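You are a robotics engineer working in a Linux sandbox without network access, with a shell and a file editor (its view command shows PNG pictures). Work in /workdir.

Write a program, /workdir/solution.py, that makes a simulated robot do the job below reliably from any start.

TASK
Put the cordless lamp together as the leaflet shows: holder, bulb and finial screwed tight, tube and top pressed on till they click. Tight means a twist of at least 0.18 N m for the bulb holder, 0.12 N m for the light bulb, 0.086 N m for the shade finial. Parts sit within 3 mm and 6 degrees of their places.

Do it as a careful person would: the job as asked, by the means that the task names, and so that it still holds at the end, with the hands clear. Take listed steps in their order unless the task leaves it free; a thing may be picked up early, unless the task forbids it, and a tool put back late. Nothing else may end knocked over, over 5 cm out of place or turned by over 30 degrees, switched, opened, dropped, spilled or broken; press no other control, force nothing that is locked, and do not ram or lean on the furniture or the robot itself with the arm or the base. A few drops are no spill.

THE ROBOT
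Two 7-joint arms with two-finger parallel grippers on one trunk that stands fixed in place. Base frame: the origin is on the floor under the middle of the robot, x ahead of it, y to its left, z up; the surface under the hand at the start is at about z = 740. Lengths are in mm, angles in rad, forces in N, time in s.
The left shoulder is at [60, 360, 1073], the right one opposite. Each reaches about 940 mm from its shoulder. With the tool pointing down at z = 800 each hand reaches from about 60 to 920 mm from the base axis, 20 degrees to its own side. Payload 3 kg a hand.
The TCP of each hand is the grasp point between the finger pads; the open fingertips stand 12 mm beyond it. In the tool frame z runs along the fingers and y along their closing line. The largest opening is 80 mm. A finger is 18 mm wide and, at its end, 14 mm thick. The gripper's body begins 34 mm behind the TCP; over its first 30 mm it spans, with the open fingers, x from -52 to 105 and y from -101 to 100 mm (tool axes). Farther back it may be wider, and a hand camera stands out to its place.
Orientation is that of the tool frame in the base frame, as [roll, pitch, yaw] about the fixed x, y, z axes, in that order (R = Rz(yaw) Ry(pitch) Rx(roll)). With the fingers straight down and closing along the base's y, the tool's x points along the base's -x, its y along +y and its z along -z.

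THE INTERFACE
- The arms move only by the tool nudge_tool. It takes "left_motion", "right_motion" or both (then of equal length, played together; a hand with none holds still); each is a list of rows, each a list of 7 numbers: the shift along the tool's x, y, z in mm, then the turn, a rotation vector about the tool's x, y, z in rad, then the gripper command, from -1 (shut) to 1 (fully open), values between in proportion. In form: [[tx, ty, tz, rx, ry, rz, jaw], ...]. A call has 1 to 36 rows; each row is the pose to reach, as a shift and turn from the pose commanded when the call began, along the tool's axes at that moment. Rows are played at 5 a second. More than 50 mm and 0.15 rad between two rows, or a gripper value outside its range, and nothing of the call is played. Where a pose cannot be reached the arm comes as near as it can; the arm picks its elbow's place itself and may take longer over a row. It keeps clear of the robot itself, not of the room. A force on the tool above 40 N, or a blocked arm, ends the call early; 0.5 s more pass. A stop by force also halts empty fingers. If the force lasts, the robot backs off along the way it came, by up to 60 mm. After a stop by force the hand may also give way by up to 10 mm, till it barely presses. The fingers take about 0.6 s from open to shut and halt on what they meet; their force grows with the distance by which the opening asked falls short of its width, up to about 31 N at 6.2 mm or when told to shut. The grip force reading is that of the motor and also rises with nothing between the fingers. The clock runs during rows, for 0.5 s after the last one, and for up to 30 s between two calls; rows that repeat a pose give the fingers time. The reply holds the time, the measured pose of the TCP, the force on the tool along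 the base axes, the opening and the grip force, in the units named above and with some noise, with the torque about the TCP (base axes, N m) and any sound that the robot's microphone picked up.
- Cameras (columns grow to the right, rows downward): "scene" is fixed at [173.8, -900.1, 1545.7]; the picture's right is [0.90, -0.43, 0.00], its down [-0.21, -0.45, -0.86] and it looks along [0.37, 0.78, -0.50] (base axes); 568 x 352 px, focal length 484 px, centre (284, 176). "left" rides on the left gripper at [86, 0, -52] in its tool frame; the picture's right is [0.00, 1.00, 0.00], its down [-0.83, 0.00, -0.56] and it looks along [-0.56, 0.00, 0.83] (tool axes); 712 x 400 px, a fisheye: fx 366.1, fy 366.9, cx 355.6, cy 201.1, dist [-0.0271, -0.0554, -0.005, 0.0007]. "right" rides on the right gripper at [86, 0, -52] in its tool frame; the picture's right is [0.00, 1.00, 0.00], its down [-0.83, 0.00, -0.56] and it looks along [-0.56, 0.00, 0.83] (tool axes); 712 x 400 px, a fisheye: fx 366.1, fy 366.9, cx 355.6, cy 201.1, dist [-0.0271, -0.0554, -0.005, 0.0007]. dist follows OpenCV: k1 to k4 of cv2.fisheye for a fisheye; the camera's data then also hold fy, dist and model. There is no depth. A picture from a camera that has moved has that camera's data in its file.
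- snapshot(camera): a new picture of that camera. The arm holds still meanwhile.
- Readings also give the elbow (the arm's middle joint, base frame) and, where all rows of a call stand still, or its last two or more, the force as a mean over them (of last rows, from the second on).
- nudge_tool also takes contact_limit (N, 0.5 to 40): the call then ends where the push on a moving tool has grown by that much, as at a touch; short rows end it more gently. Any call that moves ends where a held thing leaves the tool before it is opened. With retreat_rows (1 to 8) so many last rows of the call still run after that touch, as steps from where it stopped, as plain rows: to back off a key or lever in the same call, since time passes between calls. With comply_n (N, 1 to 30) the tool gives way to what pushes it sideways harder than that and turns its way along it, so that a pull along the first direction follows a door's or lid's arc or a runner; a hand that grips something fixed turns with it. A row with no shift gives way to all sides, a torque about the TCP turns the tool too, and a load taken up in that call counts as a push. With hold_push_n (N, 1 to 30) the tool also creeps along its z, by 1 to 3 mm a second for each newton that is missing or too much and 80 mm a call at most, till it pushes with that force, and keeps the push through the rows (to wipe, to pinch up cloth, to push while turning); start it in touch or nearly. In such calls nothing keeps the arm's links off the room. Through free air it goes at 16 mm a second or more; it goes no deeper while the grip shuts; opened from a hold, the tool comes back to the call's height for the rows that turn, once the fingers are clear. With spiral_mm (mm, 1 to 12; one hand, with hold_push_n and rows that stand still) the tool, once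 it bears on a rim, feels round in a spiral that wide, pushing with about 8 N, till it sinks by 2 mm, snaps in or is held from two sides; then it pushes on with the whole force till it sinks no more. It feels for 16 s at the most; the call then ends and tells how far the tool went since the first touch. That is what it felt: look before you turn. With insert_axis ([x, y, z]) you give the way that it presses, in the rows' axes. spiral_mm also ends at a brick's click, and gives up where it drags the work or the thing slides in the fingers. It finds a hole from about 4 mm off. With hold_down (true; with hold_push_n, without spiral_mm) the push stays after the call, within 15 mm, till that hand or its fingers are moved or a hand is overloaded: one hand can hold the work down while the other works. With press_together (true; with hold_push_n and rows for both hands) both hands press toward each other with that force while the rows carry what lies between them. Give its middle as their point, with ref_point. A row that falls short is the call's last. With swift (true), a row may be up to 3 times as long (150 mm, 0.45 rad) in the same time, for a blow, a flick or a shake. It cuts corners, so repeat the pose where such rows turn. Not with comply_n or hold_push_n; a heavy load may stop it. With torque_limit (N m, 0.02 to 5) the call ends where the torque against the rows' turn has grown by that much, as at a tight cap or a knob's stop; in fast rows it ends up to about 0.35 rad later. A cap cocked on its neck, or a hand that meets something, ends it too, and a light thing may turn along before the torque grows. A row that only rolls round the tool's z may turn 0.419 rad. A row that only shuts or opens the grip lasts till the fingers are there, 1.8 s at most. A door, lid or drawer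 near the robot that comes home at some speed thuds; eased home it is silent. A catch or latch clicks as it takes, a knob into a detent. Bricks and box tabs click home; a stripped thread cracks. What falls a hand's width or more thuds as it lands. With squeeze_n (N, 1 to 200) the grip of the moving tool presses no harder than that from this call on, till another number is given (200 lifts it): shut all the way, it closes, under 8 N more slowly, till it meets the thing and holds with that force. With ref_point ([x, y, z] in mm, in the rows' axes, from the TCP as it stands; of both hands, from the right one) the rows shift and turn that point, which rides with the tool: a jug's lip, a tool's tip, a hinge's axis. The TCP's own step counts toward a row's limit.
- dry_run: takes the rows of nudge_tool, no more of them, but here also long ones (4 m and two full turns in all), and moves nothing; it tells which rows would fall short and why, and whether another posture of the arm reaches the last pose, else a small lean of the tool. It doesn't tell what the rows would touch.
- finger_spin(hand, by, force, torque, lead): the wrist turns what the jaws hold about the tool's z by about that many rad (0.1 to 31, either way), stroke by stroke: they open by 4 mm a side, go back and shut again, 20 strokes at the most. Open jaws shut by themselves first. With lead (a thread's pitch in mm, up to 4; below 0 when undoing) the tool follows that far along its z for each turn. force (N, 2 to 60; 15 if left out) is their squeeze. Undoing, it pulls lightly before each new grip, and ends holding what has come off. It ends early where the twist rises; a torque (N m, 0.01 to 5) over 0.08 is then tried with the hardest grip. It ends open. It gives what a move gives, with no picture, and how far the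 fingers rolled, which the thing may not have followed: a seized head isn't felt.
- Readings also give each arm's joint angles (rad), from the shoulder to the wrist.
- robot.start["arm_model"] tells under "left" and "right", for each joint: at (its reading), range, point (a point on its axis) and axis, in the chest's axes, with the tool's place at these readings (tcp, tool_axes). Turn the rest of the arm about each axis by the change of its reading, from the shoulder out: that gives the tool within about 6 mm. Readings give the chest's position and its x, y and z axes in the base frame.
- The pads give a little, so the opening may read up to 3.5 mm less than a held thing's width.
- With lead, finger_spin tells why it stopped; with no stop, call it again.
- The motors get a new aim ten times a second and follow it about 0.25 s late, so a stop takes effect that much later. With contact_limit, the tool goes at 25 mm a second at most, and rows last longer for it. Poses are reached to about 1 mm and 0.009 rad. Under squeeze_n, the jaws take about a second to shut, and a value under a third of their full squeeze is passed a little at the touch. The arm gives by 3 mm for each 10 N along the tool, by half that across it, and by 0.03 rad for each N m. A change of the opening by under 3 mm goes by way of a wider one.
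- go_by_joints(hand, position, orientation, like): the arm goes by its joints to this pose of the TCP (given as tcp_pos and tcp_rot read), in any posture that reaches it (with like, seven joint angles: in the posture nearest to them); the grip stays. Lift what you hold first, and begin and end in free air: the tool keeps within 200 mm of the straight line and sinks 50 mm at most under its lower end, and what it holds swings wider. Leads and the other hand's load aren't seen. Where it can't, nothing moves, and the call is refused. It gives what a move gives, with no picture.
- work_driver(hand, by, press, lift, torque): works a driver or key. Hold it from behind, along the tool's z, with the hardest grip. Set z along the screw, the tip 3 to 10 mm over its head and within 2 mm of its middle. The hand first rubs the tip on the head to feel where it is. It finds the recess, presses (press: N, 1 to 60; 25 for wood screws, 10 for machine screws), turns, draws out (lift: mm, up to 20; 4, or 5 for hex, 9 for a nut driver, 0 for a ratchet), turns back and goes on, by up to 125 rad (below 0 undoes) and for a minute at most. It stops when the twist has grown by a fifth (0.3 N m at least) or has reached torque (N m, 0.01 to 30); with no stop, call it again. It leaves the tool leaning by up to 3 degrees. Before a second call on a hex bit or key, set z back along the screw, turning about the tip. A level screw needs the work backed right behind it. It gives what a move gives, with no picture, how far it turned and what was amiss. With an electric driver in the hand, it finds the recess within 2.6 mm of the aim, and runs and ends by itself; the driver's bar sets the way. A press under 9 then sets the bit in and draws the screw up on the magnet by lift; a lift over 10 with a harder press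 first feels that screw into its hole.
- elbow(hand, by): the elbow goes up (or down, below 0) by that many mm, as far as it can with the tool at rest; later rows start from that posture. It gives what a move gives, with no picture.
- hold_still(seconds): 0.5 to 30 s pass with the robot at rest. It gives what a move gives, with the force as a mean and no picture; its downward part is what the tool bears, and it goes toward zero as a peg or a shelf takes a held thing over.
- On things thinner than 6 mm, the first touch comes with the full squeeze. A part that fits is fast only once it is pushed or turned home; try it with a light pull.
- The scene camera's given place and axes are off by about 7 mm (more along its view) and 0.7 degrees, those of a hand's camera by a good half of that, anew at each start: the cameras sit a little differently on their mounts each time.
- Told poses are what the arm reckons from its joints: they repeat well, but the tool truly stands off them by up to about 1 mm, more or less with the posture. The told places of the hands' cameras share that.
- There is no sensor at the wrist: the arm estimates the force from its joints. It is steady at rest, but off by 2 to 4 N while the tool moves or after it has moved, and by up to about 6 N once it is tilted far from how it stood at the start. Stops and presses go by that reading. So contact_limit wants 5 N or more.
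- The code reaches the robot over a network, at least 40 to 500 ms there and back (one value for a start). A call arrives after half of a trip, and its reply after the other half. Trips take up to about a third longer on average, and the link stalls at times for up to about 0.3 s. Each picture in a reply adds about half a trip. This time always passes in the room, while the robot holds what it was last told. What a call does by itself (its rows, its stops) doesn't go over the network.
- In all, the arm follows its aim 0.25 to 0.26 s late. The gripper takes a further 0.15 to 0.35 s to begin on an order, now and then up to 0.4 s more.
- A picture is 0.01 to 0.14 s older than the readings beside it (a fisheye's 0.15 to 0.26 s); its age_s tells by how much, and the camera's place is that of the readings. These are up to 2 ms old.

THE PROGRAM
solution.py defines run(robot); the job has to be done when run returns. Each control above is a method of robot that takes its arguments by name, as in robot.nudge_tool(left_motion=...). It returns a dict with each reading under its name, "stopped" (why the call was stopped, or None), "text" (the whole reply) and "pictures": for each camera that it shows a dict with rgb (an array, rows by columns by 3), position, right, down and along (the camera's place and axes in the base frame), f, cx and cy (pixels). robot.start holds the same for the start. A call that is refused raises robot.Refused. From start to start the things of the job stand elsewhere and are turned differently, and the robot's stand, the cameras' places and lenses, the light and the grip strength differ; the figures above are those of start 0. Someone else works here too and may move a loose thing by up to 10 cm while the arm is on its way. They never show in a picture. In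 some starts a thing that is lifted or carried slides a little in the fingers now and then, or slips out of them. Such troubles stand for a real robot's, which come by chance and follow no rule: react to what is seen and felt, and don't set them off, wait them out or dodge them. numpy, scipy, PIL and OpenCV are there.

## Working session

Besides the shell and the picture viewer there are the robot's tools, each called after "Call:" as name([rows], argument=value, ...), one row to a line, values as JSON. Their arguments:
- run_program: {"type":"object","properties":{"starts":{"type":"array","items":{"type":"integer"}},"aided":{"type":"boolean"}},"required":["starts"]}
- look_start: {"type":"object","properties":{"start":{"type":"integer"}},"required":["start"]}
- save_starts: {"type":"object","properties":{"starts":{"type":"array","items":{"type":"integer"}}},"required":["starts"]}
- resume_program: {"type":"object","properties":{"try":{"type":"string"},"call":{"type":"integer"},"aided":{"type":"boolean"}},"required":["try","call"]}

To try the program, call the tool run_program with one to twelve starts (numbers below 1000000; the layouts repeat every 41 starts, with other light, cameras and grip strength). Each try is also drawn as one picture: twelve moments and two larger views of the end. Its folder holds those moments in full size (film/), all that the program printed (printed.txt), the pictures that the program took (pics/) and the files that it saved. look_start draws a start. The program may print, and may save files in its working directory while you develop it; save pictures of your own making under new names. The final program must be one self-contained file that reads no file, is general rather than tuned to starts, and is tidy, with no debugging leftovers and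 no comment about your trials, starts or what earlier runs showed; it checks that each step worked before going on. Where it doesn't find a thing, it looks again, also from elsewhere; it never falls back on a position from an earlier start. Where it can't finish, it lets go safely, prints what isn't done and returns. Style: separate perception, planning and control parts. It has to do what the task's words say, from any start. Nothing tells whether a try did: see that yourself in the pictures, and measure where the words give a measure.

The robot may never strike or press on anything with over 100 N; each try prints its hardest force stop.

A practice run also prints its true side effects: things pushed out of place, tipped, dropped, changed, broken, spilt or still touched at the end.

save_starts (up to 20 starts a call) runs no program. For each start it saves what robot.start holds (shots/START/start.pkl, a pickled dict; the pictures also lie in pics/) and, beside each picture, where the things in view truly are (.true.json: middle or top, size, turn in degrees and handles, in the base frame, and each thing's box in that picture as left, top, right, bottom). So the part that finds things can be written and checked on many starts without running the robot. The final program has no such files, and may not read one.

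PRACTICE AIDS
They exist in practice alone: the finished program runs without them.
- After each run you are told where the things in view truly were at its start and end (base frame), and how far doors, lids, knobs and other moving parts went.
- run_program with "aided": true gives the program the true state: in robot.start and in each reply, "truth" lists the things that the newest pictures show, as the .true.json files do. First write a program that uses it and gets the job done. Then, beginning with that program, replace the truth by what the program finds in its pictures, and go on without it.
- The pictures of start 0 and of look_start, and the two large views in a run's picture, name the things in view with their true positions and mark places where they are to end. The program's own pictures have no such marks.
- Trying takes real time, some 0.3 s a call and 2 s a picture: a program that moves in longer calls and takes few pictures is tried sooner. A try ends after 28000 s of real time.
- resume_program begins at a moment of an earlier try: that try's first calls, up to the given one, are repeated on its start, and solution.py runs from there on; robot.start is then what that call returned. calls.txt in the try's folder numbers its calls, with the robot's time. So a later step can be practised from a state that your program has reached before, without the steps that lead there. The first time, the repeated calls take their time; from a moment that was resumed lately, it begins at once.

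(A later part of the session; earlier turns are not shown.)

Call:
run_program(starts=[0,3,4,6,8,13,14,15,16,19], aided=true)

```text
start 0: the program ran to its end; ended at 205 s after 129 calls; force stops 0; side effects: none; picture: runs/045_start0/film.png
truly, at the start (base frame, mm): seat disc middle [826.0, 554.0, 747.0], turned 2.0 degrees; pear vase middle [881.0, 281.0, 769.0], turned -6.0 degrees; spacer ring middle [567.0, 293.0, 745.0], turned -135.0 degrees; round bead middle [572.0, 374.0, 757.0], turned -81.0 degrees; gallery dish middle [785.0, 387.0, 747.0], turned -75.0 degrees; lamp shade middle [874.0, -197.0, 794.0], turned 177.0 degrees; bulb holder middle [642.0, 273.0, 756.0], turned 41.0 degrees; light bulb middle [624.0, 101.0, 770.0], turned 5.0 degrees; opal tube middle [787.0, 290.0, 785.0], turned 117.0 degrees; studded top middle [760.0, -33.0, 762.0], turned 162.0 degrees; shade finial middle [540.0, -30.0, 754.0], turned -128.0 degrees; lamp foot middle [778.0, 150.0, 816.0], turned -90.0 degrees
truly, at the end (base frame, mm): seat disc middle [826.0, 554.0, 747.0], turned 2.0 degrees; pear vase middle [881.0, 281.0, 769.0], turned -6.0 degrees; spacer ring middle [567.0, 293.0, 745.0], turned -135.0 degrees; round bead middle [572.0, 374.0, 757.0], turned -81.0 degrees; gallery dish middle [785.0, 387.0, 747.0], turned -75.0 degrees; lamp shade middle [874.0, -197.0, 794.0], turned 177.0 degrees; bulb holder middle [642.0, 273.0, 756.0], turned 41.0 degrees; light bulb middle [624.0, 101.0, 770.0], turned 5.0 degrees; opal tube middle [481.0, 140.0, 785.0], turned 36.0 degrees; studded top middle [760.0, -33.0, 762.0], turned 162.0 degrees; shade finial middle [540.0, -30.0, 754.0], turned -128.0 degrees; lamp foot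 middle [778.0, 150.0, 816.0], turned -90.0 degrees; espresso spoon middle [657.0, -437.0, 755.0], turned -90.0 degrees

start 3: the program ran to its end; ended at 203 s after 130 calls; force stops 0; side effects: none; picture: runs/045_start3/film.png
truly, at the start (base frame, mm): seat disc middle [465.0, 275.0, 747.0], turned 16.0 degrees; pear vase middle [637.0, 320.0, 769.0], turned -27.0 degrees; spacer ring middle [778.0, 178.0, 745.0], turned 70.0 degrees; round bead middle [740.0, 300.0, 757.0], turned 121.0 degrees; gallery dish middle [650.0, 196.0, 747.0], turned 178.0 degrees; lamp shade middle [750.0, -327.0, 794.0], turned -167.0 degrees; bulb holder middle [547.0, 8.0, 756.0], turned 79.0 degrees; light bulb middle [583.0, -241.0, 770.0], turned -2.0 degrees; opal tube middle [480.0, 58.0, 785.0], turned 35.0 degrees; studded top middle [441.0, -355.0, 762.0], turned 10.0 degrees; shade finial middle [720.0, -181.0, 754.0], turned -123.0 degrees; lamp foot middle [678.0, 0.0, 816.0], turned -90.0 degrees; espresso cup middle [660.0, -500.0, 768.0], turned -90.0 degrees
truly, at the end (base frame, mm): seat disc middle [465.0, 275.0, 747.0], turned 16.0 degrees; pear vase middle [637.0, 320.0, 769.0], turned -27.0 degrees; spacer ring middle [778.0, 178.0, 745.0], turned 70.0 degrees; round bead middle [740.0, 300.0, 757.0], turned 121.0 degrees; gallery dish middle [650.0, 196.0, 747.0], turned 178.0 degrees; lamp shade middle [750.0, -327.0, 794.0], turned -167.0 degrees; bulb holder middle [547.0, 8.0, 756.0], turned 79.0 degrees; light bulb middle [583.0, -241.0, 770.0], turned -2.0 degrees; opal tube middle [460.0, 120.0, 785.0], turned 107.0 degrees; studded top middle [441.0, -355.0, 762.0], turned 10.0 degrees; shade finial middle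 [720.0, -181.0, 754.0], turned -123.0 degrees; lamp foot middle [678.0, 0.0, 816.0], turned -90.0 degrees; espresso spoon middle [557.0, -587.0, 755.0], turned -90.0 degrees; espresso spoon middle [593.0, -587.0, 755.0], turned -90.0 degrees; espresso cup middle [660.0, -500.0, 768.0], turned -90.0 degrees; espresso cup middle [660.0, -606.0, 768.0], turned -90.0 degrees

start 4: the program ran to its end; ended at 226 s after 139 calls; force stops 0; side effects: none; picture: runs/045_start4/film.png
truly, at the start (base frame, mm): seat disc middle [755.0, 177.0, 747.0], turned 7.0 degrees; pear vase middle [603.0, 91.0, 769.0], turned 14.0 degrees; spacer ring middle [480.0, 145.0, 745.0], turned -149.0 degrees; round bead middle [734.0, -167.0, 757.0], turned -53.0 degrees; gallery dish middle [714.0, 277.0, 747.0], turned -47.0 degrees; lamp shade middle [738.0, -325.0, 794.0], turned -90.0 degrees; bulb holder middle [609.0, 191.0, 756.0], turned -153.0 degrees; light bulb middle [713.0, 95.0, 770.0], turned -160.0 degrees; opal tube middle [456.0, -8.0, 785.0], turned -111.0 degrees; studded top middle [651.0, -175.0, 762.0], turned -10.0 degrees; shade finial middle [616.0, -352.0, 754.0], turned 107.0 degrees; lamp foot middle [678.0, -50.0, 816.0], turned -90.0 degrees; espresso cup middle [660.0, -550.0, 768.0], turned -90.0 degrees
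truly, at the end (base frame, mm):

start 6: the program ran to its end; ended at 236 s after 136 calls; force stops 0; side effects: none; picture: runs/045_start6/film.png
truly, at the start (base frame, mm): seat disc middle [695.0, 210.0, 747.0], turned 36.0 degrees; pear vase middle [793.0, 353.0, 769.0], turned -86.0 degrees; spacer ring middle [518.0, 424.0, 745.0], turned -83.0 degrees; round bead middle [710.0, 501.0, 757.0], turned 121.0 degrees; gallery dish middle [494.0, -36.0, 747.0], turned 20.0 degrees; lamp shade middle [738.0, -225.0, 794.0], turned -90.0 degrees; bulb holder middle [527.0, 257.0, 756.0], turned 99.0 degrees; light bulb middle [546.0, -143.0, 770.0], turned 97.0 degrees; opal tube middle [568.0, -362.0, 785.0], turned 73.0 degrees; studded top middle [535.0, -215.0, 762.0], turned 77.0 degrees; shade finial middle [721.0, -104.0, 754.0], turned -15.0 degrees; lamp foot middle [678.0, 50.0, 816.0], turned -90.0 degrees; espresso cup middle [660.0, -450.0, 768.0], turned -90.0 degrees; leaflet middle [937.0, 50.0, 873.0], turned -90.0 degrees; sugar pot lid middle [743.0, -482.0, 753.0], turned -90.0 degrees
truly, at the end (base frame, mm): seat disc middle [695.0, 210.0, 747.0], turned 36.0 degrees; pear vase middle [793.0, 353.0, 769.0], turned -86.0 degrees; spacer ring middle [518.0, 424.0, 745.0], turned -83.0 degrees; round bead middle [710.0, 501.0, 757.0], turned 121.0 degrees; gallery dish middle [494.0, -36.0, 747.0], turned 20.0 degrees; lamp shade middle [738.0, -225.0, 794.0], turned -90.0 degrees; bulb holder middle [527.0, 257.0, 756.0], turned 99.0 degrees; light bulb middle [546.0, -143.0, 770.0], turned 97.0 degrees; opal tube middle [439.0, 140.0, 785.0], turned 27.0 degrees; studded top middle [535.0, -215.0, 762.0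], turned 77.0 degrees; shade finial middle [721.0, -104.0, 754.0], turned -15.0 degrees; lamp foot middle [678.0, 50.0, 816.0], turned -90.0 degrees; espresso spoon middle [557.0, -537.0, 755.0], turned -90.0 degrees; espresso spoon middle [593.0, -537.0, 755.0], turned -90.0 degrees; espresso cup middle [660.0, -450.0, 768.0], turned -90.0 degrees; espresso cup middle [660.0, -556.0, 768.0], turned -90.0 degrees

start 8: the program ran to its end; ended at 211 s after 135 calls; force stops 0; side effects: none; picture: runs/045_start8/film.png
truly, at the start (base frame, mm): seat disc middle [431.0, 178.0, 747.0], turned 103.0 degrees; pear vase middle [650.0, 585.0, 769.0], turned 161.0 degrees; spacer ring middle [751.0, 386.0, 745.0], turned 128.0 degrees; round bead middle [649.0, 22.0, 757.0], turned -89.0 degrees; gallery dish middle [614.0, 295.0, 747.0], turned -131.0 degrees; lamp shade middle [824.0, -205.0, 794.0], turned 19.0 degrees; bulb holder middle [598.0, 421.0, 756.0], turned -85.0 degrees; light bulb middle [600.0, -81.0, 770.0], turned 157.0 degrees; opal tube middle [560.0, 147.0, 785.0], turned 162.0 degrees; studded top middle [448.0, -50.0, 762.0], turned -169.0 degrees; shade finial middle [470.0, 57.0, 754.0], turned 112.0 degrees; lamp foot middle [678.0, 150.0, 816.0], turned -90.0 degrees; espresso cup middle [660.0, -350.0, 768.0], turned -90.0 degrees
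truly, at the end (base frame, mm): seat disc middle [431.0, 178.0, 747.0], turned 103.0 degrees; pear vase middle [650.0, 585.0, 769.0], turned 161.0 degrees; spacer ring middle [751.0, 386.0, 745.0], turned 128.0 degrees; round bead middle [649.0, 22.0, 757.0], turned -89.0 degrees; gallery dish middle [614.0, 295.0, 747.0], turned -131.0 degrees; lamp shade middle [824.0, -205.0, 794.0], turned 19.0 degrees; bulb holder middle [598.0, 421.0, 756.0], turned -85.0 degrees; light bulb middle [600.0, -81.0, 770.0], turned 157.0 degrees; opal tube middle [462.0, 339.0, 785.0], turned 150.0 degrees; studded top middle [448.0, -50.0, 762.0], turned -169.0 degrees; shade finial middle [470.0, 57.0, 754.0], turned 112.0 degrees; lamp foot middle [678.0, 150.0, 816.0], turned -90.0 degrees; espresso spoon middle [557.0, -437.0, 755.0], turned -90.0 degrees; espresso spoon middle [593.0, -437.0, 755.0], turned -90.0 degrees; espresso cup middle [660.0, -456.0, 768.0], turned -90.0 degrees; espresso cup middle [660.0, -350.0, 768.0], turned -90.0 degrees

start 13: the program ran to its end; ended at 204 s after 130 calls; force stops 0; side effects: none; picture: runs/045_start13/film.png
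truly, at the start (base frame, mm): seat disc middle [481.0, -127.0, 747.0], turned 140.0 degrees; pear vase middle [554.0, 226.0, 769.0], turned 123.0 degrees; spacer ring middle [841.0, 282.0, 745.0], turned 31.0 degrees; round bead middle [604.0, 108.0, 757.0], turned -61.0 degrees; gallery dish middle [650.0, 355.0, 747.0], turned -22.0 degrees; lamp shade middle [709.0, -347.0, 794.0], turned 144.0 degrees; bulb holder middle [643.0, 209.0, 756.0], turned -72.0 degrees; light bulb middle [495.0, -208.0, 770.0], turned 139.0 degrees; opal tube middle [650.0, -173.0, 785.0], turned 6.0 degrees; studded top middle [427.0, -376.0, 762.0], turned -108.0 degrees; shade finial middle [389.0, -206.0, 754.0], turned -97.0 degrees; lamp foot middle [678.0, -50.0, 816.0], turned -90.0 degrees; leaflet middle [937.0, -50.0, 873.0], turned -90.0 degrees
truly, at the end (base frame, mm): seat disc middle [481.0, -127.0, 747.0], turned 140.0 degrees; pear vase middle [554.0, 226.0, 769.0], turned 123.0 degrees; spacer ring middle [841.0, 282.0, 745.0], turned 31.0 degrees; round bead middle [604.0, 108.0, 757.0], turned -61.0 degrees; gallery dish middle [650.0, 355.0, 747.0], turned -22.0 degrees; lamp shade middle [709.0, -347.0, 794.0], turned 144.0 degrees; bulb holder middle [643.0, 209.0, 756.0], turned -72.0 degrees; light bulb middle [495.0, -208.0, 770.0], turned 139.0 degrees; opal tube middle [460.0, 80.0, 785.0], turned 126.0 degrees; studded top middle [427.0, -376.0, 762.0], turned -108.0 degrees; shade finial middle [389.0, -206.0, 754.0], turned -97.0 degrees; lamp foot middle [678.0, -50.0, 816.0], turned -90.0 degrees; espresso spoon middle [557.0, -637.0, 755.0], turned -90.0 degrees; espresso spoon middle [593.0, -637.0, 755.0], turned -90.0 degrees; espresso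 cup middle [660.0, -550.0, 768.0], turned -90.0 degrees

start 14: the program ran to its end; ended at 230 s after 142 calls; force stops 0; side effects: none; picture: runs/045_start14/film.png
truly, at the start (base frame, mm): seat disc middle [691.0, 304.0, 747.0], turned 61.0 degrees; pear vase middle [617.0, 582.0, 769.0], turned 115.0 degrees; spacer ring middle [591.0, 439.0, 745.0], turned -138.0 degrees; round bead middle [666.0, 414.0, 757.0], turned -74.0 degrees; gallery dish middle [496.0, 372.0, 747.0], turned 13.0 degrees; lamp shade middle [712.0, -152.0, 794.0], turned -168.0 degrees; bulb holder middle [618.0, 313.0, 756.0], turned 25.0 degrees; light bulb middle [662.0, 14.0, 770.0], turned 73.0 degrees; opal tube middle [489.0, 275.0, 785.0], turned -156.0 degrees; studded top middle [438.0, -32.0, 762.0], turned -78.0 degrees; shade finial middle [484.0, -166.0, 754.0], turned 117.0 degrees; lamp foot middle [678.0, 150.0, 816.0], turned -90.0 degrees; espresso cup middle [660.0, -350.0, 768.0], turned -90.0 degrees
truly, at the end (base frame, mm): seat disc middle [691.0, 304.0, 747.0], turned 61.0 degrees; pear vase middle [617.0, 582.0, 769.0], turned 115.0 degrees; spacer ring middle [591.0, 439.0, 745.0], turned -138.0 degrees; round bead middle [666.0, 414.0, 757.0], turned -74.0 degrees; gallery dish middle [496.0, 372.0, 747.0], turned 13.0 degrees; lamp shade middle [712.0, -152.0, 794.0], turned -168.0 degrees; bulb holder middle [618.0, 313.0, 756.0], turned 25.0 degrees; light bulb middle [662.0, 14.0, 770.0], turned 73.0 degrees; opal tube middle [441.0, 220.0, 785.0], turned 39.0 degrees; studded top middle [438.0, -32.0, 762.0], turned -78.0 degrees; shade finial middle [484.0, -166.0, 754.0], turned 117.0 degrees; lamp foot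 middle [678.0, 150.0, 816.0], turned -90.0 degrees; espresso spoon middle [557.0, -437.0, 755.0], turned -90.0 degrees; espresso spoon middle [593.0, -437.0, 755.0], turned -90.0 degrees; espresso cup middle [660.0, -456.0, 768.0], turned -90.0 degrees; espresso cup middle [660.0, -350.0, 768.0], turned -90.0 degrees

start 15: the program ran to its end; ended at 214 s after 135 calls; force stops 0; side effects: none; picture: runs/045_start15/film.png
truly, at the start (base frame, mm): seat disc middle [471.0, 56.0, 747.0], turned 55.0 degrees; pear vase middle [637.0, 232.0, 769.0], turned 97.0 degrees; spacer ring middle [553.0, 308.0, 745.0], turned -65.0 degrees; round bead middle [690.0, 426.0, 757.0], turned 178.0 degrees; gallery dish middle [831.0, 332.0, 747.0], turned -60.0 degrees; lamp shade middle [707.0, -258.0, 794.0], turned -71.0 degrees; bulb holder middle [636.0, 348.0, 756.0], turned -74.0 degrees; light bulb middle [527.0, -21.0, 770.0], turned 44.0 degrees; opal tube middle [710.0, -79.0, 785.0], turned 96.0 degrees; studded top middle [542.0, -223.0, 762.0], turned 87.0 degrees; shade finial middle [519.0, -147.0, 754.0], turned 137.0 degrees; lamp foot middle [678.0, 50.0, 816.0], turned -90.0 degrees; espresso cup middle [660.0, -450.0, 768.0], turned -90.0 degrees; sugar pot lid middle [743.0, -482.0, 753.0], turned -90.0 degrees; leaflet middle [937.0, 50.0, 873.0], turned -90.0 degrees; espresso spoon middle [593.0, -537.0, 755.0], turned -90.0 degrees
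truly, at the end (base frame, mm):

start 16: the program ran to its end; ended at 188 s after 123 calls; force stops 0; side effects: none; picture: runs/045_start16/film.png
truly, at the start (base frame, mm): seat disc middle [507.0, -4.0, 747.0], turned -82.0 degrees; pear vase middle [727.0, 168.0, 769.0], turned 90.0 degrees; spacer ring middle [666.0, 250.0, 745.0], turned 19.0 degrees; round bead middle [558.0, 112.0, 757.0], turned 26.0 degrees; gallery dish middle [743.0, 388.0, 747.0], turned 126.0 degrees; lamp shade middle [806.0, -291.0, 794.0], turned -100.0 degrees; bulb holder middle [839.0, 312.0, 756.0], turned 31.0 degrees; light bulb middle [456.0, -113.0, 770.0], turned 63.0 degrees; opal tube middle [642.0, -313.0, 785.0], turned -4.0 degrees; studded top middle [592.0, -409.0, 762.0], turned -132.0 degrees; shade finial middle [686.0, -150.0, 754.0], turned 110.0 degrees; lamp foot middle [678.0, 0.0, 816.0], turned -90.0 degrees; espresso cup middle [660.0, -500.0, 768.0], turned -90.0 degrees; sugar pot lid middle [743.0, -532.0, 753.0], turned -90.0 degrees; leaflet middle [881.0, 54.0, 873.0], turned -90.0 degrees; espresso spoon middle [593.0, -587.0, 755.0], turned -90.0 degrees
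truly, at the end (base frame, mm): seat disc middle [507.0, -4.0, 747.0], turned -82.0 degrees; pear vase middle [727.0, 168.0, 769.0], turned 90.0 degrees; spacer ring middle [666.0, 250.0, 745.0], turned 19.0 degrees; round bead middle [558.0, 112.0, 757.0], turned 26.0 degrees; gallery dish middle [743.0, 388.0, 747.0], turned 126.0 degrees; lamp shade middle [806.0, -291.0, 794.0], turned -100.0 degrees; bulb holder middle [839.0, 312.0, 756.0], turned 31.0 degrees; light bulb middle [456.0, -113.0, 770.0], turned 63.0 degrees; opal tube middle [500.0, -279.0, 785.0], turned 89.0 degrees; studded top middle [592.0, -409.0, 762.0], turned -132.0 degrees; shade finial middle [686.0, -150.0, 754.0], turned 110.0 degrees; espresso cup middle [660.0, -500.0, 768.0], turned -90.0 degrees; espresso spoon middle [557.0, -587.0, 755.0], turned -90.0 degrees; espresso spoon middle [593.0, -587.0, 755.0], turned -90.0 degrees; lamp foot middle [678.0, 0.0, 816.0], turned -90.0 degrees; espresso cup middle [660.0, -606.0, 768.0], turned -90.0 degrees

start 19: the program ran to its end; ended at 215 s after 137 calls; force stops 0; side effects: none; picture: runs/045_start19/film.png
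truly, at the start (base frame, mm): seat disc middle [559.0, 69.0, 747.0], turned -83.0 degrees; pear vase middle [688.0, 192.0, 769.0], turned 92.0 degrees; spacer ring middle [644.0, 68.0, 745.0], turned 20.0 degrees; round bead middle [804.0, 268.0, 757.0], turned -47.0 degrees; gallery dish middle [535.0, 239.0, 747.0], turned -97.0 degrees; lamp shade middle [688.0, -380.0, 794.0], turned -87.0 degrees; bulb holder middle [565.0, 163.0, 756.0], turned -177.0 degrees; light bulb middle [692.0, -169.0, 770.0], turned 75.0 degrees; opal tube middle [531.0, -135.0, 785.0], turned -24.0 degrees; studded top middle [511.0, -265.0, 762.0], turned 53.0 degrees; shade finial middle [836.0, 10.0, 754.0], turned -108.0 degrees; lamp foot middle [728.0, -50.0, 816.0], turned -90.0 degrees; espresso cup middle [710.0, -550.0, 768.0], turned -90.0 degrees
truly, at the end (base frame, mm):
```

```bash
cd /workdir; ls; ls dev; ls runs | tail -30; wc -l src/*.py
```

```text
dev
pics
runs
shots
solution.py
src
src_015
src_020
src_024
src_026
src_028
src_036
src_042
start0
view
base.py
brief.py
build.py
clut.png
clut2.png
core.py
data.py
e1.py
e10.py
e11.py
e12.py
e13.py
e14.py
e15.py
e16.py
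e17.py
e18.py
e19.py
e2.py
e20.py
e21.py
e22.py
e23.py
e3.py
e4.py
e5.py
e6.py
e7.py
e8.py
e9.py
ed.py
exp_dry.py
exp_dry2.py
exp_elbow.py
exp_fall.py
exp_over.py
exp_survey.py
exp_tube.py
fall.sh
falls.py
hooks.py
ins.py
lay.png
layouts.pkl
layouts.py
leaf.py
montage.py
mounts.pkl
prof.py
prof2.py
r1.pkl
r2.pkl
raw.py
rect.py
rl.py
s1.txt
s2.txt
s26.pkl
scenes015.pkl
scenes031.pkl
seg.sh
sheet.py
sim.py
slid2.py
slides.py
solution_043.py
surv
surv.py
t1.py
t10.py
t11.py
t12.py
t13.py
t14.py
t15.py
t16.py
t17.py
t18.py
t19.py
t2.py
t20.py
t21.py
t22.py
t23.py
t24.py
t25.py
t26.py
t27.py
t28.py
t29.py
t3.py
t30.py
t31.py
t32.py
t33.py
t34.py
t35.py
t36.py
t37.py
t38.py
t4.py
t40.py
t41.py
t42.py
t43.py
t44.py
t45.py
t46.py
t47.py
t48.py
t49.py
t5.py
t50.py
t51.py
t52.py
t53.py
t54.py
t55.py
t56.py
t6.py
t7.py
t8.py
t9.py
unused.py
x.png
043_start1004
043_start1005
043_start1006
043_start1007
043_start1008
043_start1009
043_start1010
043_start1011
044_start0
044_start13
044_start14
044_start15
044_start16
044_start19
044_start22
044_start27
044_start3
044_start4
044_start6
044_start8
045_start0
045_start13
045_start14
045_start15
045_start16
045_start19
045_start3
045_start4
045_start6
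045_start8
  158 src/a_parts.py
  273 src/b_percep.py
  309 src/c_find.py
  503 src/d_plan.py
  639 src/e_control.py
 1882 total
```

```bash
cd /workdir; cat src/e_control.py
```

```text
# ======================================================================================
# Control
# ======================================================================================

SLIDE = 22.0        # how much lower a part may hang after it has slid in the fingers


class Setback(Exception):
    """A step has not worked, and can be tried again."""


class Slipped(Setback):
    """The part has left the fingers."""


class Stuck(Exception):
    """The job cannot be finished."""


class Arm(Limb):
    """Moves one hand, and takes pictures with its camera."""
    GIVE = 0.6          # mm by which the arm yields to each newton that it presses with

    def __init__(self, robot, side):
        start = robot.start
        shoulder = np.array(start["arm_model"][side]["point"][0])
        super().__init__(side, start["chest position"] + shoulder @ np.array(start["chest axes"]))
        self.robot, self.jaw, self.hold, self.clicks = robot, 1.0, None, 0
        self.read(start)
        self.aim = self.point, self.axes
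        self.lens = Lens(start["pictures"][side], self.point, self.axes)

    def read(self, reply):
        self.point = np.array(reply[f"{self.side}_tcp_pos"], float)
        self.axes = Rotation.from_euler("xyz", reply[f"{self.side}_tcp_rot"]).as_matrix()
        self.force = np.array(reply[f"{self.side}_force"], float)
        self.width = reply[f"{self.side}_gripper_width"]
        self.joints = reply[f"{self.side}_joint angles"]
        self.stopped = reply["stopped"]
        self.clicks += any(sound in str(reply.get("heard")) for sound in ("snap", "click"))

    def check_hold(self):
        if self.hold and self.width < self.hold.part.width / 2:
            part, self.hold = self.hold.part, None
            raise Slipped(f"the {part.name} has slipped out")

    @property
    def stance(self):
        """Where the hand was last told to be."""
        point, axes = self.aim
        wound = self.bearing(point) + self.winding * self.joints[6]
        yaw = wound + wrapped(np.arctan2(-axes[0, 1], axes[1, 1]) - wound)
        return Stance(point, yaw, float(np.arctan2(axes[2, 0], -axes[2, 2])))

    def rows_to(self, stances):
        """The rows that lead through the stances; a turn runs on beyond a half turn rather than jumping back."""
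        (point, axes), turn, rows = self.aim, np.zeros(3), []
        for stance in stances:
            short = Rotation.from_matrix(axes.T @ stance.axes).as_rotvec()
            turn = min(short, short - 2 * np.pi * unit(short), key=lambda way: np.linalg.norm(way - turn))
            rows.append(np.r_[(stance.point - point) @ axes, turn, self.jaw].tolist())
        return rows

    def steps(self, stances, stride, turn):
        """The way through the stances, kept within reach and cut into steps of about that size."""
        *rough, end = divided([self.stance, *stances], stride, turn)
        return divided([self.stance, *map(self.drawn_in, rough), end], 1.08 * stride, 1.08 * turn)

    def can_follow(self, stances):
        """Asks the robot, without moving, whether the arm gets through these stances."""
        try:
            reply = self.robot.dry_run(**{f"{self.side}_motion": self.rows_to(self.steps(stances, 1000.0, 0.6))})
        except self.robot.Refused:
            return False
        return "every row is in reach" in reply["text"]

    def play(self, steps, **options):
        """Moves through the stances in one call; gives how far from the last the hand ends."""
        try:
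            self.read(self.robot.nudge_tool(**{f"{self.side}_motion": self.rows_to(steps)}, **options))
        except self.robot.Refused as refusal:
            raise Setback(refusal) from refusal
        goal = steps[-1]
        astray = np.linalg.norm(self.point - goal.point)
        share = 1.0 if self.stopped or astray > 4 or "hold_push_n" in options else 0.4
        self.aim = (goal.point + share * (self.point - goal.point),
                    goal.axes @ turned(share * Rotation.from_matrix(goal.axes.T @ self.axes).as_rotvec()))
        self.check_hold()
        return astray

    def go(self, *stances, stride=45.0):
        """Through free air."""
        while stances:
            steps = self.steps(stances, stride, 0.135)
            steps, stances = steps[:21], steps[21:]
            astray = self.play(steps if stances else steps + steps[-1:])
            if self.stopped or astray > 12:
                raise Setback(f"the {self.side} arm did not get through")

    def settle(self, stance):
        """Takes a stance that is near, as exactly as the arm can."""
        for _ in range(3):
            self.go(stance)
            if np.linalg.norm((self.point - stance.point)[:2]) < 0.45:
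                return

    def feel_to(self, stance, stride, limit=6.0):
        """Down or up to a stance, or until the hand meets resistance; tells whether it got there."""
        way = np.sign(stance.point[2] - self.point[2])
        for _ in range(5):
            before = self.point[2]
            self.play(self.steps([stance], stride, 0.1)[:36], contact_limit=limit)
            if way * (stance.point[2] - self.point[2]) < 1.2:
                return True
            if way * (self.point[2] - before) < 1 or (self.stopped and -way * self.force[2] > 0.7 * limit):
                break
        return False

    def is_caught(self):
        """Tries with a light pull whether what is between the fingers holds on to something."""
        here = self.stance
        if not self.feel_to(here.raised(6), 0.5, limit=5.0):
            return True
        self.feel_to(here, 1.0)
        return False

    def swing_to(self, stance):
        """To a stance by the joints, so that the elbow ends on top; stays where it is if there is no such way."""
        with contextlib.suppress(self.robot.Refused):
            self.read(self.robot.go_by_joints(hand=self.side, position=stance.point.tolist(), like=self.posture(stance),
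                                              orientation=Rotation.from_matrix(stance.axes).as_euler("xyz").tolist()))
            self.aim = self.point, self.axes
            self.check_hold()

    def push(self, newtons, **options):
        """Presses straight down with that force and eases off again; tells whether something was felt to go in."""
        self.play([self.stance] * 6, hold_push_n=newtons, **options)
        went_in = "it sank" in (self.stopped or "")
        if self.force[2] > 6:
            self.play([self.stance.raised(self.GIVE * self.force[2])])
        return went_in

    def feel_for_hole(self):
        """Presses the held part down in a spiral; comes back to the middle of it if nothing better is found."""
        middle = self.stance
        if not self.push(8, spiral_mm=4, insert_axis=list(map(float, -UP @ self.axes))):
            self.settle(middle.at_height(self.point[2]))

    def fingers(self, opening):
        """Opens the fingers that wide, or shuts them for 0."""
        self.jaw, self.hold = opening / 40 - 1.0, None
        self.play([self.stance])

    def spin(self, by, torque, lead):
        """Turns what lies between the fingers; gives how far, and whether the twist was reached."""
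        self.hold = None
        reply = self.robot.finger_spin(hand=self.side, by=by, force=20, torque=torque, lead=lead)
        self.read(reply)
        self.aim, self.jaw = (self.point, self.axes), self.width / 40 - 1.0
        return abs(float(reply["fingers rolled"])), "rose to the torque" in (self.stopped or "")

    def look(self):
        return Picture(self.robot.snapshot(camera=self.side)["pictures"][self.side], self.lens, self.width)

    @property
    def underside(self):
        """The height over the table of the held part's underside."""
        return (self.point + self.axes @ self.hold.base)[2] - TABLE


# x, y, yaw and tilt of the hands, the angles in degrees; the second round is for what the first has missed
SURVEYS = (
    {"left": [(400, 300, 0, 5), (640, 130, 65, 0), (640, 330, -65, 0), (640, 280, 5, -10), (520, 150, 0, 0)],
     "right": [(400, -300, 0, 5), (640, -330, 65, 0), (640, -30, -65, 0), (640, -230, 0, -12), (520, -30, 0, 0)]},
    {"left": [(380, 120, 0, 12), (520, 330, -40, 0), (740, 200, 75, 0), (740, 300, -80, 0), (540, 60, 50, 0)],
     "right": [(380, -120, 0, 12), (520, -380, 35, 0), (740, -300, 80, 0), (720, -120, -75, 0), (520, -100, -50, 0)]},
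)


class Job:
    """Puts the lamp together, part by part, and checks each."""

    def __init__(self, robot):
        self.arms = [Arm(robot, side) for side in SIDES]
        self.planner = Planner(self.arms)
        self.scene = Scene()
        self.lamp_views = {}        # for each arm, the number of parts on the lamp and its last pictures of it
        self.landmarks = {}         # for each thing that has not been touched since, its name in the calibration
        self.fast = set()           # the parts that were felt to be tight or heard to click
        self.done = []              # the parts that were also seen in their places

    def assemble(self):
        self.with_retries(self.take_stock)
        self.with_retries(self.bring_foot_in_reach)
        for part in ORDER:
            self.with_retries(self.install, part)
            self.done.append(part)

    def with_retries(self, step, *arguments):
        """Repeats a step until it tells that it is done."""
        trouble = None
        for _ in range(14):
            try:
                if step(*arguments):
                    return
            except Setback as setback:
                trouble = setback
        raise Stuck(trouble or "no way to go on was found")

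    # ---- moving about ----

    def make_way_for(self, arm):
        for other in self.arms:
            if other is not arm:
                self.park(other)

    def travel(self, arm, goal):
        self.make_way_for(arm)
        self.cross(arm, goal)

    def park(self, arm):
        if np.linalg.norm(arm.point - arm.home.point) > 10:
            self.cross(arm, arm.home)

    def cross(self, arm, goal):
        """Over everything to a stance, with the elbow kept from wandering sideways."""
        up, over, goal = self.planner.way(self.scene, arm, arm.stance, goal, arm.hold)
        far = np.linalg.norm(over.point - up.point) > 120
        if (far and arm.folded(over)) or abs(arm.joints[2]) > 0.3:
            up, over = (arm.drawn_in(stance.raised(30)) for stance in (up, over))
            arm.go(up)
            arm.swing_to(over if arm.folded(over) else up)
            arm.go(over, goal)
        else:
            arm.go(up, over, goal)

    def withdraw(self, arm):
        """Straight up, clear of everything, with the fingers wide open."""
        here = arm.stance
        arm.go(here.raised(15), self.planner.way(self.scene, arm, here, here.raised(15))[1], stride=25.0)
        arm.fingers(80)

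    # ---- looking ----

    def survey(self, stations):
        pictures = []
        for arm in self.arms:
            for x, y, yaw, tilt in stations[arm.side]:
                self.travel(arm, Stance(np.array([x, y, arm.home.point[2]]), *np.radians([yaw, tilt])))
                pictures.append(arm.look())
        return pictures

    def look_round(self, arm, xy, count):
        pictures = []
        for stance in self.planner.views_round(self.scene, arm, xy, count):
            self.travel(arm, stance)
            pictures.append(arm.look())
        return pictures

    def learn_from(self, part, pose, pictures):
        """Keeps the bearings of a part, which is one landmark for as long as it is not touched."""
        note_sightings(part, pose, pictures, self.landmarks.setdefault(part, object()), 6)

    def recalibrate(self):
        calibrate([arm.lens for arm in self.arms])

    def take_stock(self):
        """Finds the foot, the parts and the clutter, and calibrates the cameras on them."""
        pictures, found = [], {}
        for stations in SURVEYS:
            pictures += self.survey(stations)
            calibrate_on_table(pictures, [arm.lens for arm in self.arms])
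            found = {find.part: find.pose for find in find_standing((FOOT, *ORDER), pictures)}
            if len(found) > len(ORDER):
                break
        if FOOT not in found:
            raise Stuck("the lamp foot was not found")
        for part, pose in found.items():
            self.learn_from(part, pose, pictures)
        self.recalibrate()
        self.scene.clutter = clutter_posts(pictures, found.items())
        self.scene.lamp, self.scene.loose = found.pop(FOOT).base[:2], found
        self.scene.unseen = set(ORDER) - set(found)
        return True

    def nearest_arm(self, xy):
        return min(self.arms, key=lambda arm: np.linalg.norm(arm.shoulder[:2] - xy))

    def chance(self, part, xy):
        return self.scene.chance(part, xy) if self.nearest_arm(xy).reaches(xy) else 0.0

    def find_round(self, part, place):
        """Looks closely at a place from three sides; gives the part if it stands or lies near it."""
        return find_anyhow(part, self.look_round(self.nearest_arm(place), place, 3),
                           lambda xy: self.chance(part, xy) if np.linalg.norm(xy - place) < 190 else 0.0)

    def places_to_search(self, part):
        """One place after the other at which a survey shows something like the part."""
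        tried = []

        def chance(xy):
            return 0.0 if any(np.linalg.norm(xy - place) < 60 for place in tried) else self.chance(part, xy)

        for stations in SURVEYS:
            pictures = self.survey(stations)
            for _ in range(3):
                guess = find_anyhow(part, pictures, chance)
                if not guess:
                    break
                tried.append(guess.xy)
                yield guess.xy

    def search(self, part, *near):
        """Looks for a part that is not where it was: round the given places first, then everywhere."""
        self.scene.loose.pop(part, None)
        self.landmarks.pop(part, None)
        for place in itertools.chain(near, self.places_to_search(part)):
            find = self.find_round(part, place)
            if find and (find.pose.lean > 0 or find.score < SURE) and np.linalg.norm(find.xy - place) > 50:
                find = self.find_round(part, find.xy)
            if find and find.score > SURE:
                self.scene.place(part, find.pose)
                return

    def inspect_lamp(self, arm):
        """Looks at the lamp from several sides and measures its place; gives the pictures."""
        scene = self.scene
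        for attempt in range(4):
            pictures = self.look_round(arm, scene.lamp, 2 if arm in self.lamp_views else 3)
            place = find_lamp(scene.count, pictures, scene.lamp)
            if place is not None:
                break
            self.forget_lamp()
            place = find_lamp(scene.count, self.survey(SURVEYS[attempt % 2]) if attempt else pictures)
            scene.lamp = scene.lamp if place is None else place
        else:
            raise Stuck("the lamp is not seen")
        if np.linalg.norm(place - scene.lamp) > 2.5:
            self.forget_lamp()
        if scene.count == 0:
            self.learn_from(FOOT, standing(place), pictures)
            self.recalibrate()
        scene.lamp, self.lamp_views[arm] = place, (scene.count, pictures)
        return pictures

    def forget_lamp(self):
        self.landmarks.pop(FOOT, None)
        self.lamp_views.clear()

    def lamp_for(self, arm):
        """The lamp's place by this arm's pictures, with all that has been learnt of its camera since."""
        place = find_lamp(*self.lamp_views[arm], self.scene.lamp)
        return self.scene.lamp if place is None else place

    # ---- taking a part and setting it down ----

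    def feasible(self, plans):
        """The first of the plans that its arm can follow."""
        for plan in plans[:30]:
            arm, hold = plan.limb, plan.hold
            if plan.spot is None:
                goal = hold.stance(self.scene.lamp, hold.part.lands, plan.yaw)
            else:
                goal = hold.on_table(plan.spot, plan.yaw, plan.tilt)
            self.make_way_for(arm)
            if arm.can_follow(self.planner.way(self.scene, arm, arm.stance, plan.grasp)
                              + self.planner.way(self.scene, arm, plan.grasp, goal, hold)):
                return plan
        return None

    def sighted(self, arm, part, pose, span):
        """The pose of a part in a new picture; searches for the part if it is no longer there."""
        picture = arm.look()
        find = fitted([picture], part, shifted(pose), [span, span], Trace.support)
        if find.score < 0.23:
            self.withdraw(arm)
            self.search(part, pose.at(part.middle)[:2])
            raise Setback(f"the {part.name} was not where it had been")
        if pose.lean == 0:
            self.learn_from(part, find.pose, [picture])
            self.recalibrate()
            find = fitted([picture], part, shifted(find.pose), [3, 3])
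        return find.pose

    def take(self, plan):
        """Grips a part; gives the depth in the hand at which it is then seen."""
        arm, part, scene = plan.limb, plan.hold.part, self.scene
        pose = scene.pose_of(part)
        hover = pose.at(part.middle)[2] + part.extent(part.middle, pose.lean) + 30
        in_frame = 70 * ramp(plan.grasp.tilt, -0.6, -0.2)       # a hand that leans back sees less of what is under it
        self.travel(arm, arm.drawn_in(plan.grasp.at_height(hover + in_frame)))
        if part is not FOOT:
            pose = self.sighted(arm, part, pose, 12)
            arm.go(arm.drawn_in(grasp_of(part, pose, plan.grasp.yaw, plan.grasp.tilt)[0].at_height(hover)))
            pose = scene.loose[part] = self.sighted(arm, part, pose, 5)
        stance, hold = grasp_of(part, pose, plan.grasp.yaw, plan.grasp.tilt, plan.hold.short)
        self.landmarks.pop(part, None)
        arm.jaw = hold.opening / 40 - 1.0
        arm.settle(stance.at_height(hover - 10))
        if arm.feel_to(stance, 6.0, limit=8.0):
            arm.fingers(0)
            if -5 < arm.width - part.width < (hold.opening - part.width - 3 if pose.lies else 5):
                hold.base = (pose.base - arm.point) @ arm.axes * [1, 0, 1]
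                arm.hold = hold
                depth = depth_in_hand(arm.look(), part, hold.base, hold.axis)
                self.recalibrate()
                return depth
            arm.fingers(hold.opening)
        self.withdraw(arm)
        if part is not FOOT:
            self.search(part, pose.at(part.middle)[:2])
        raise Setback(f"the {part.name} could not be gripped")

    def set_down(self, arm, spot, yaw, tilt):
        """Lowers the held part onto the table and lets go."""
        hold, down = arm.hold, arm.hold.on_table(spot, yaw, tilt)
        self.travel(arm, down.raised(20 + SLIDE))
        if arm.feel_to(down.raised(10), 5.0, limit=8.0):
            arm.feel_to(down.raised(-2.5), 1.0, limit=5.0)
        if arm.point[2] > down.point[2] + SLIDE:
            raise Setback(f"the {hold.part.name} did not get down to the table")
        arm.fingers(hold.opening)
        if hold.part is FOOT:
            self.scene.lamp = spot
            self.forget_lamp()
        else:
            self.scene.place(hold.part, standing(spot))
        self.withdraw(arm)
        if abs(tilt - hold.slant) > 0.1 or abs(tilt) > 0.8:
            self.search(hold.part, spot)
            self.scene.note_which_end(hold.part, down.axes @ hold.axis)

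    def put_aside(self, arm):
        """Sets the held part down again, to take it anew."""
        hold, tried = arm.hold, []
        for _ in range(4):
            spot = self.planner.free_spot(self.scene, hold.part, arm, tried)
            tried.append(spot)
            for _, yaw, tilt in self.planner.setting_down(self.scene, arm, hold, spot)[:4]:
                if arm.can_follow(self.planner.way(self.scene, arm, arm.stance, hold.on_table(spot, yaw, tilt), hold)):
                    try:
                        return self.set_down(arm, spot, yaw, tilt)
                    except Setback:
                        if not arm.hold:
                            raise
                        break
        raise Stuck(f"the {hold.part.name} cannot be set down")

    def carry_out(self, plan):
        """Takes a part, and sets it down or mounts it."""
        arm, part = plan.limb, plan.hold.part
        if plan.spot is None and self.lamp_views.get(arm, [None])[0] != self.scene.count:
            self.inspect_lamp(arm)
        self.scene.misses.append(plan.grasp)
        depth = self.take(plan)
        self.scene.misses.pop()
        with self.following_if_it_falls(arm, part):
            try:
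                if plan.spot is None:
                    self.mount(arm, plan.yaw, depth)
                else:
                    self.set_down(arm, plan.spot, plan.yaw, plan.tilt)
            except Setback:
                if arm.hold:
                    self.put_aside(arm)
                raise

    @contextlib.contextmanager
    def following_if_it_falls(self, arm, part):
        """Searches for the part if it slips out meanwhile."""
        try:
            yield
        except Slipped:
            place, scene = arm.point[:2], self.scene
            self.withdraw(arm)
            over_lamp = part is ORDER[scene.count] and np.linalg.norm(place - scene.lamp) < 120
            if over_lamp and self.height_of(arm, part) is not None:
                del scene.loose[part]
            elif part is not FOOT:
                self.search(part, place)
            raise

    def bring_foot_in_reach(self):
        """Shifts the foot a little if no arm could reach the top of the lamp; tells whether that is settled."""
        place = self.planner.foot_place(self.scene)
        if place is None:
            return True
        blocking = [part for part, pose in self.scene.loose.items()
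                    if np.linalg.norm(pose.base[:2] - place) < FOOT.radius + part.radius + 12]
        if blocking:
            plan = self.feasible(self.planner.shifting_plans(self.scene, blocking[0]))
        else:
            self.inspect_lamp(self.nearest_arm(self.scene.lamp))
            plan = self.feasible(self.planner.shifting_plans(self.scene, FOOT, place))
        if plan:
            self.carry_out(plan)
        return not (plan and blocking)

    # ---- mounting ----

    def install(self, part):
        """One step toward having a part on the lamp; tells whether it sits there and is fast."""
        scene = self.scene
        if part in scene.loose:
            other = self.planner.in_the_way(scene, part)
            plan = other and self.feasible(self.planner.shifting_plans(scene, other))
            plan = plan or self.feasible(self.planner.plans(scene, part))
            if not plan:
                self.search(part, scene.loose[part].at(part.middle)[:2])
                raise Setback(f"no arm can take the {part.name}")
            self.carry_out(plan)
            if plan.spot is not None:
                return False
            arm = plan.limb
        else:
            arm = min(self.arms, key=lambda arm: self.planner.mounting(scene, arm, upright_hold(part))[0])
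        height = self.height_of(arm, part)
        if height is None:
            self.search(part)
            if part not in scene.loose:
                raise Stuck(f"the {part.name} is nowhere to be seen")
            return False
        if height < part.seat + 3 and (part in self.fast or part.fixing == "loose"):
            return True
        self.seat_again(arm, part, height)
        raise Setback(f"the {part.name} does not sit fast in its place")

    def height_of(self, arm, part):
        """Looks at the lamp; gives the height of a part on it, or None if it is not there."""
        self.scene.count = ORDER.index(part) + 1
        pictures = self.inspect_lamp(arm)
        height = height_on_lamp(part, self.scene.lamp, pictures)
        if height is None:
            self.scene.count -= 1
            self.fast.discard(part)
        return height

    def mount(self, arm, yaw, depth):
        """Brings the held part over the lamp and puts it on."""
        hold, part, xy = arm.hold, arm.hold.part, self.lamp_for(arm)
        self.travel(arm, arm.drawn_in(hold.stance(xy, lamp_with(self.scene.count).height + SLIDE, yaw)))
        picture = arm.look()
        if part.radius < FOOT.radius and not lamp_is_at(self.scene.count, picture, xy):
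            self.forget_lamp()
            raise Setback("the lamp is not where it was")
        if part.fixing != "loose":
            slid = max(0.0, depth_in_hand(picture, part, hold.base, hold.axis) - depth)
            hold.base[2] += slid
            if slid > 2:
                raise Setback(f"the {part.name} has slid in the fingers")
        arm.clicks = 0
        self.insert(arm, xy, yaw)
        del self.scene.loose[part]
        self.scene.count += 1
        self.fasten(arm, part)

    def insert(self, arm, xy, yaw):
        """Lowers the held part until it is in its hole or over its pin."""
        hold, part = arm.hold, arm.hold.part
        entered = part.brink - min(8.0, 0.6 * (part.brink - part.lands))
        home = hold.stance(xy, part.lands - (0 if part.lands > part.seat and part.fixing == "loose" else 3), yaw)
        poised = hold.stance(xy, part.brink + 7, yaw)
        if arm.feel_to(poised, 5.0, limit=8.0):
            arm.settle(poised)
            arm.feel_to(home, 1.5)
        if entered < arm.underside < part.brink + 10:
            arm.feel_for_hole()
            if part.lands + 3 < arm.underside < entered:
                arm.feel_to(replace(home, point=np.r_[arm.point[:2], home.point[2]]), 1.5)
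        if arm.underside > entered and (part.fixing == "loose" or not arm.is_caught()):
            self.forget_lamp()
            raise Setback(f"the {part.name} did not go on")

    def fasten(self, arm, part):
        """Screws or presses home the part between the fingers, and lets go."""
        arm.hold = None
        if (part.fixing == "screw" and self.screw(arm, part)) or (part.fixing == "click" and self.press(arm)):
            self.fast.add(part)
        arm.fingers(min(80.0, part.width + 24))
        self.withdraw(arm)

    def screw(self, arm, part):
        """Turns a part until it is tight; tells whether it became so."""
        left = 2 * np.pi * ((part.lands - part.seat) / part.pitch + 3)
        while left > 1:
            rolled, tight = arm.spin(min(left, 4 * np.pi), 1.25 * part.tight, part.pitch)
            if tight:
                arm.spin(1.0, 1.6 * part.tight, part.pitch)
                return True
            left -= max(rolled, 2.0)
        return False

    def press(self, arm):
        """Presses harder and harder until a click is heard; tells whether the part is fast."""
        for newtons in (14, 22, 30):
            if not arm.clicks:
                arm.push(newtons)
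        return arm.clicks > 0 or arm.is_caught()

    def seat_again(self, arm, part, height):
        """Grips a part that is on the lamp but not home, and fastens it anew."""
        hold = upright_hold(part)
        stance = hold.stance(self.scene.lamp, max(height, part.lands if part.fixing == "loose" else 0.0),
                             self.planner.mounting(self.scene, arm, hold)[1])
        above = arm.drawn_in(stance.at_height(self.scene.skyline() + 20))
        self.travel(arm, above)
        arm.jaw, arm.clicks = hold.opening / 40 - 1.0, 0
        arm.settle(above)
        if not arm.feel_to(stance, 4.0):
            return self.withdraw(arm)
        arm.fingers(0)
        if part in self.fast and part.fixing == "screw":
            arm.spin(-2 * np.pi, 2 * part.tight, -part.pitch)
        elif part.fixing == "loose":
            arm.feel_to(stance.raised(part.lands - max(height, part.lands)), 1.5)
        self.fast.discard(part)
        return self.fasten(arm, part)

    def let_go(self):
        """Sets down whatever is still held, and takes both hands away."""
        for arm in self.arms:
            with contextlib.suppress(Setback, Stuck):
                if arm.hold:
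                    self.put_aside(arm)
                arm.fingers(80)
                self.park(arm)


def run(robot):
    job = Job(robot)
    try:
        job.assemble()
        print("The lamp is together.")
    except (Stuck, robot.Refused) as trouble:
        print(f"Not done: {', '.join(part.name for part in ORDER if part not in job.done)} ({trouble}).")
    finally:
        job.let_go()
```

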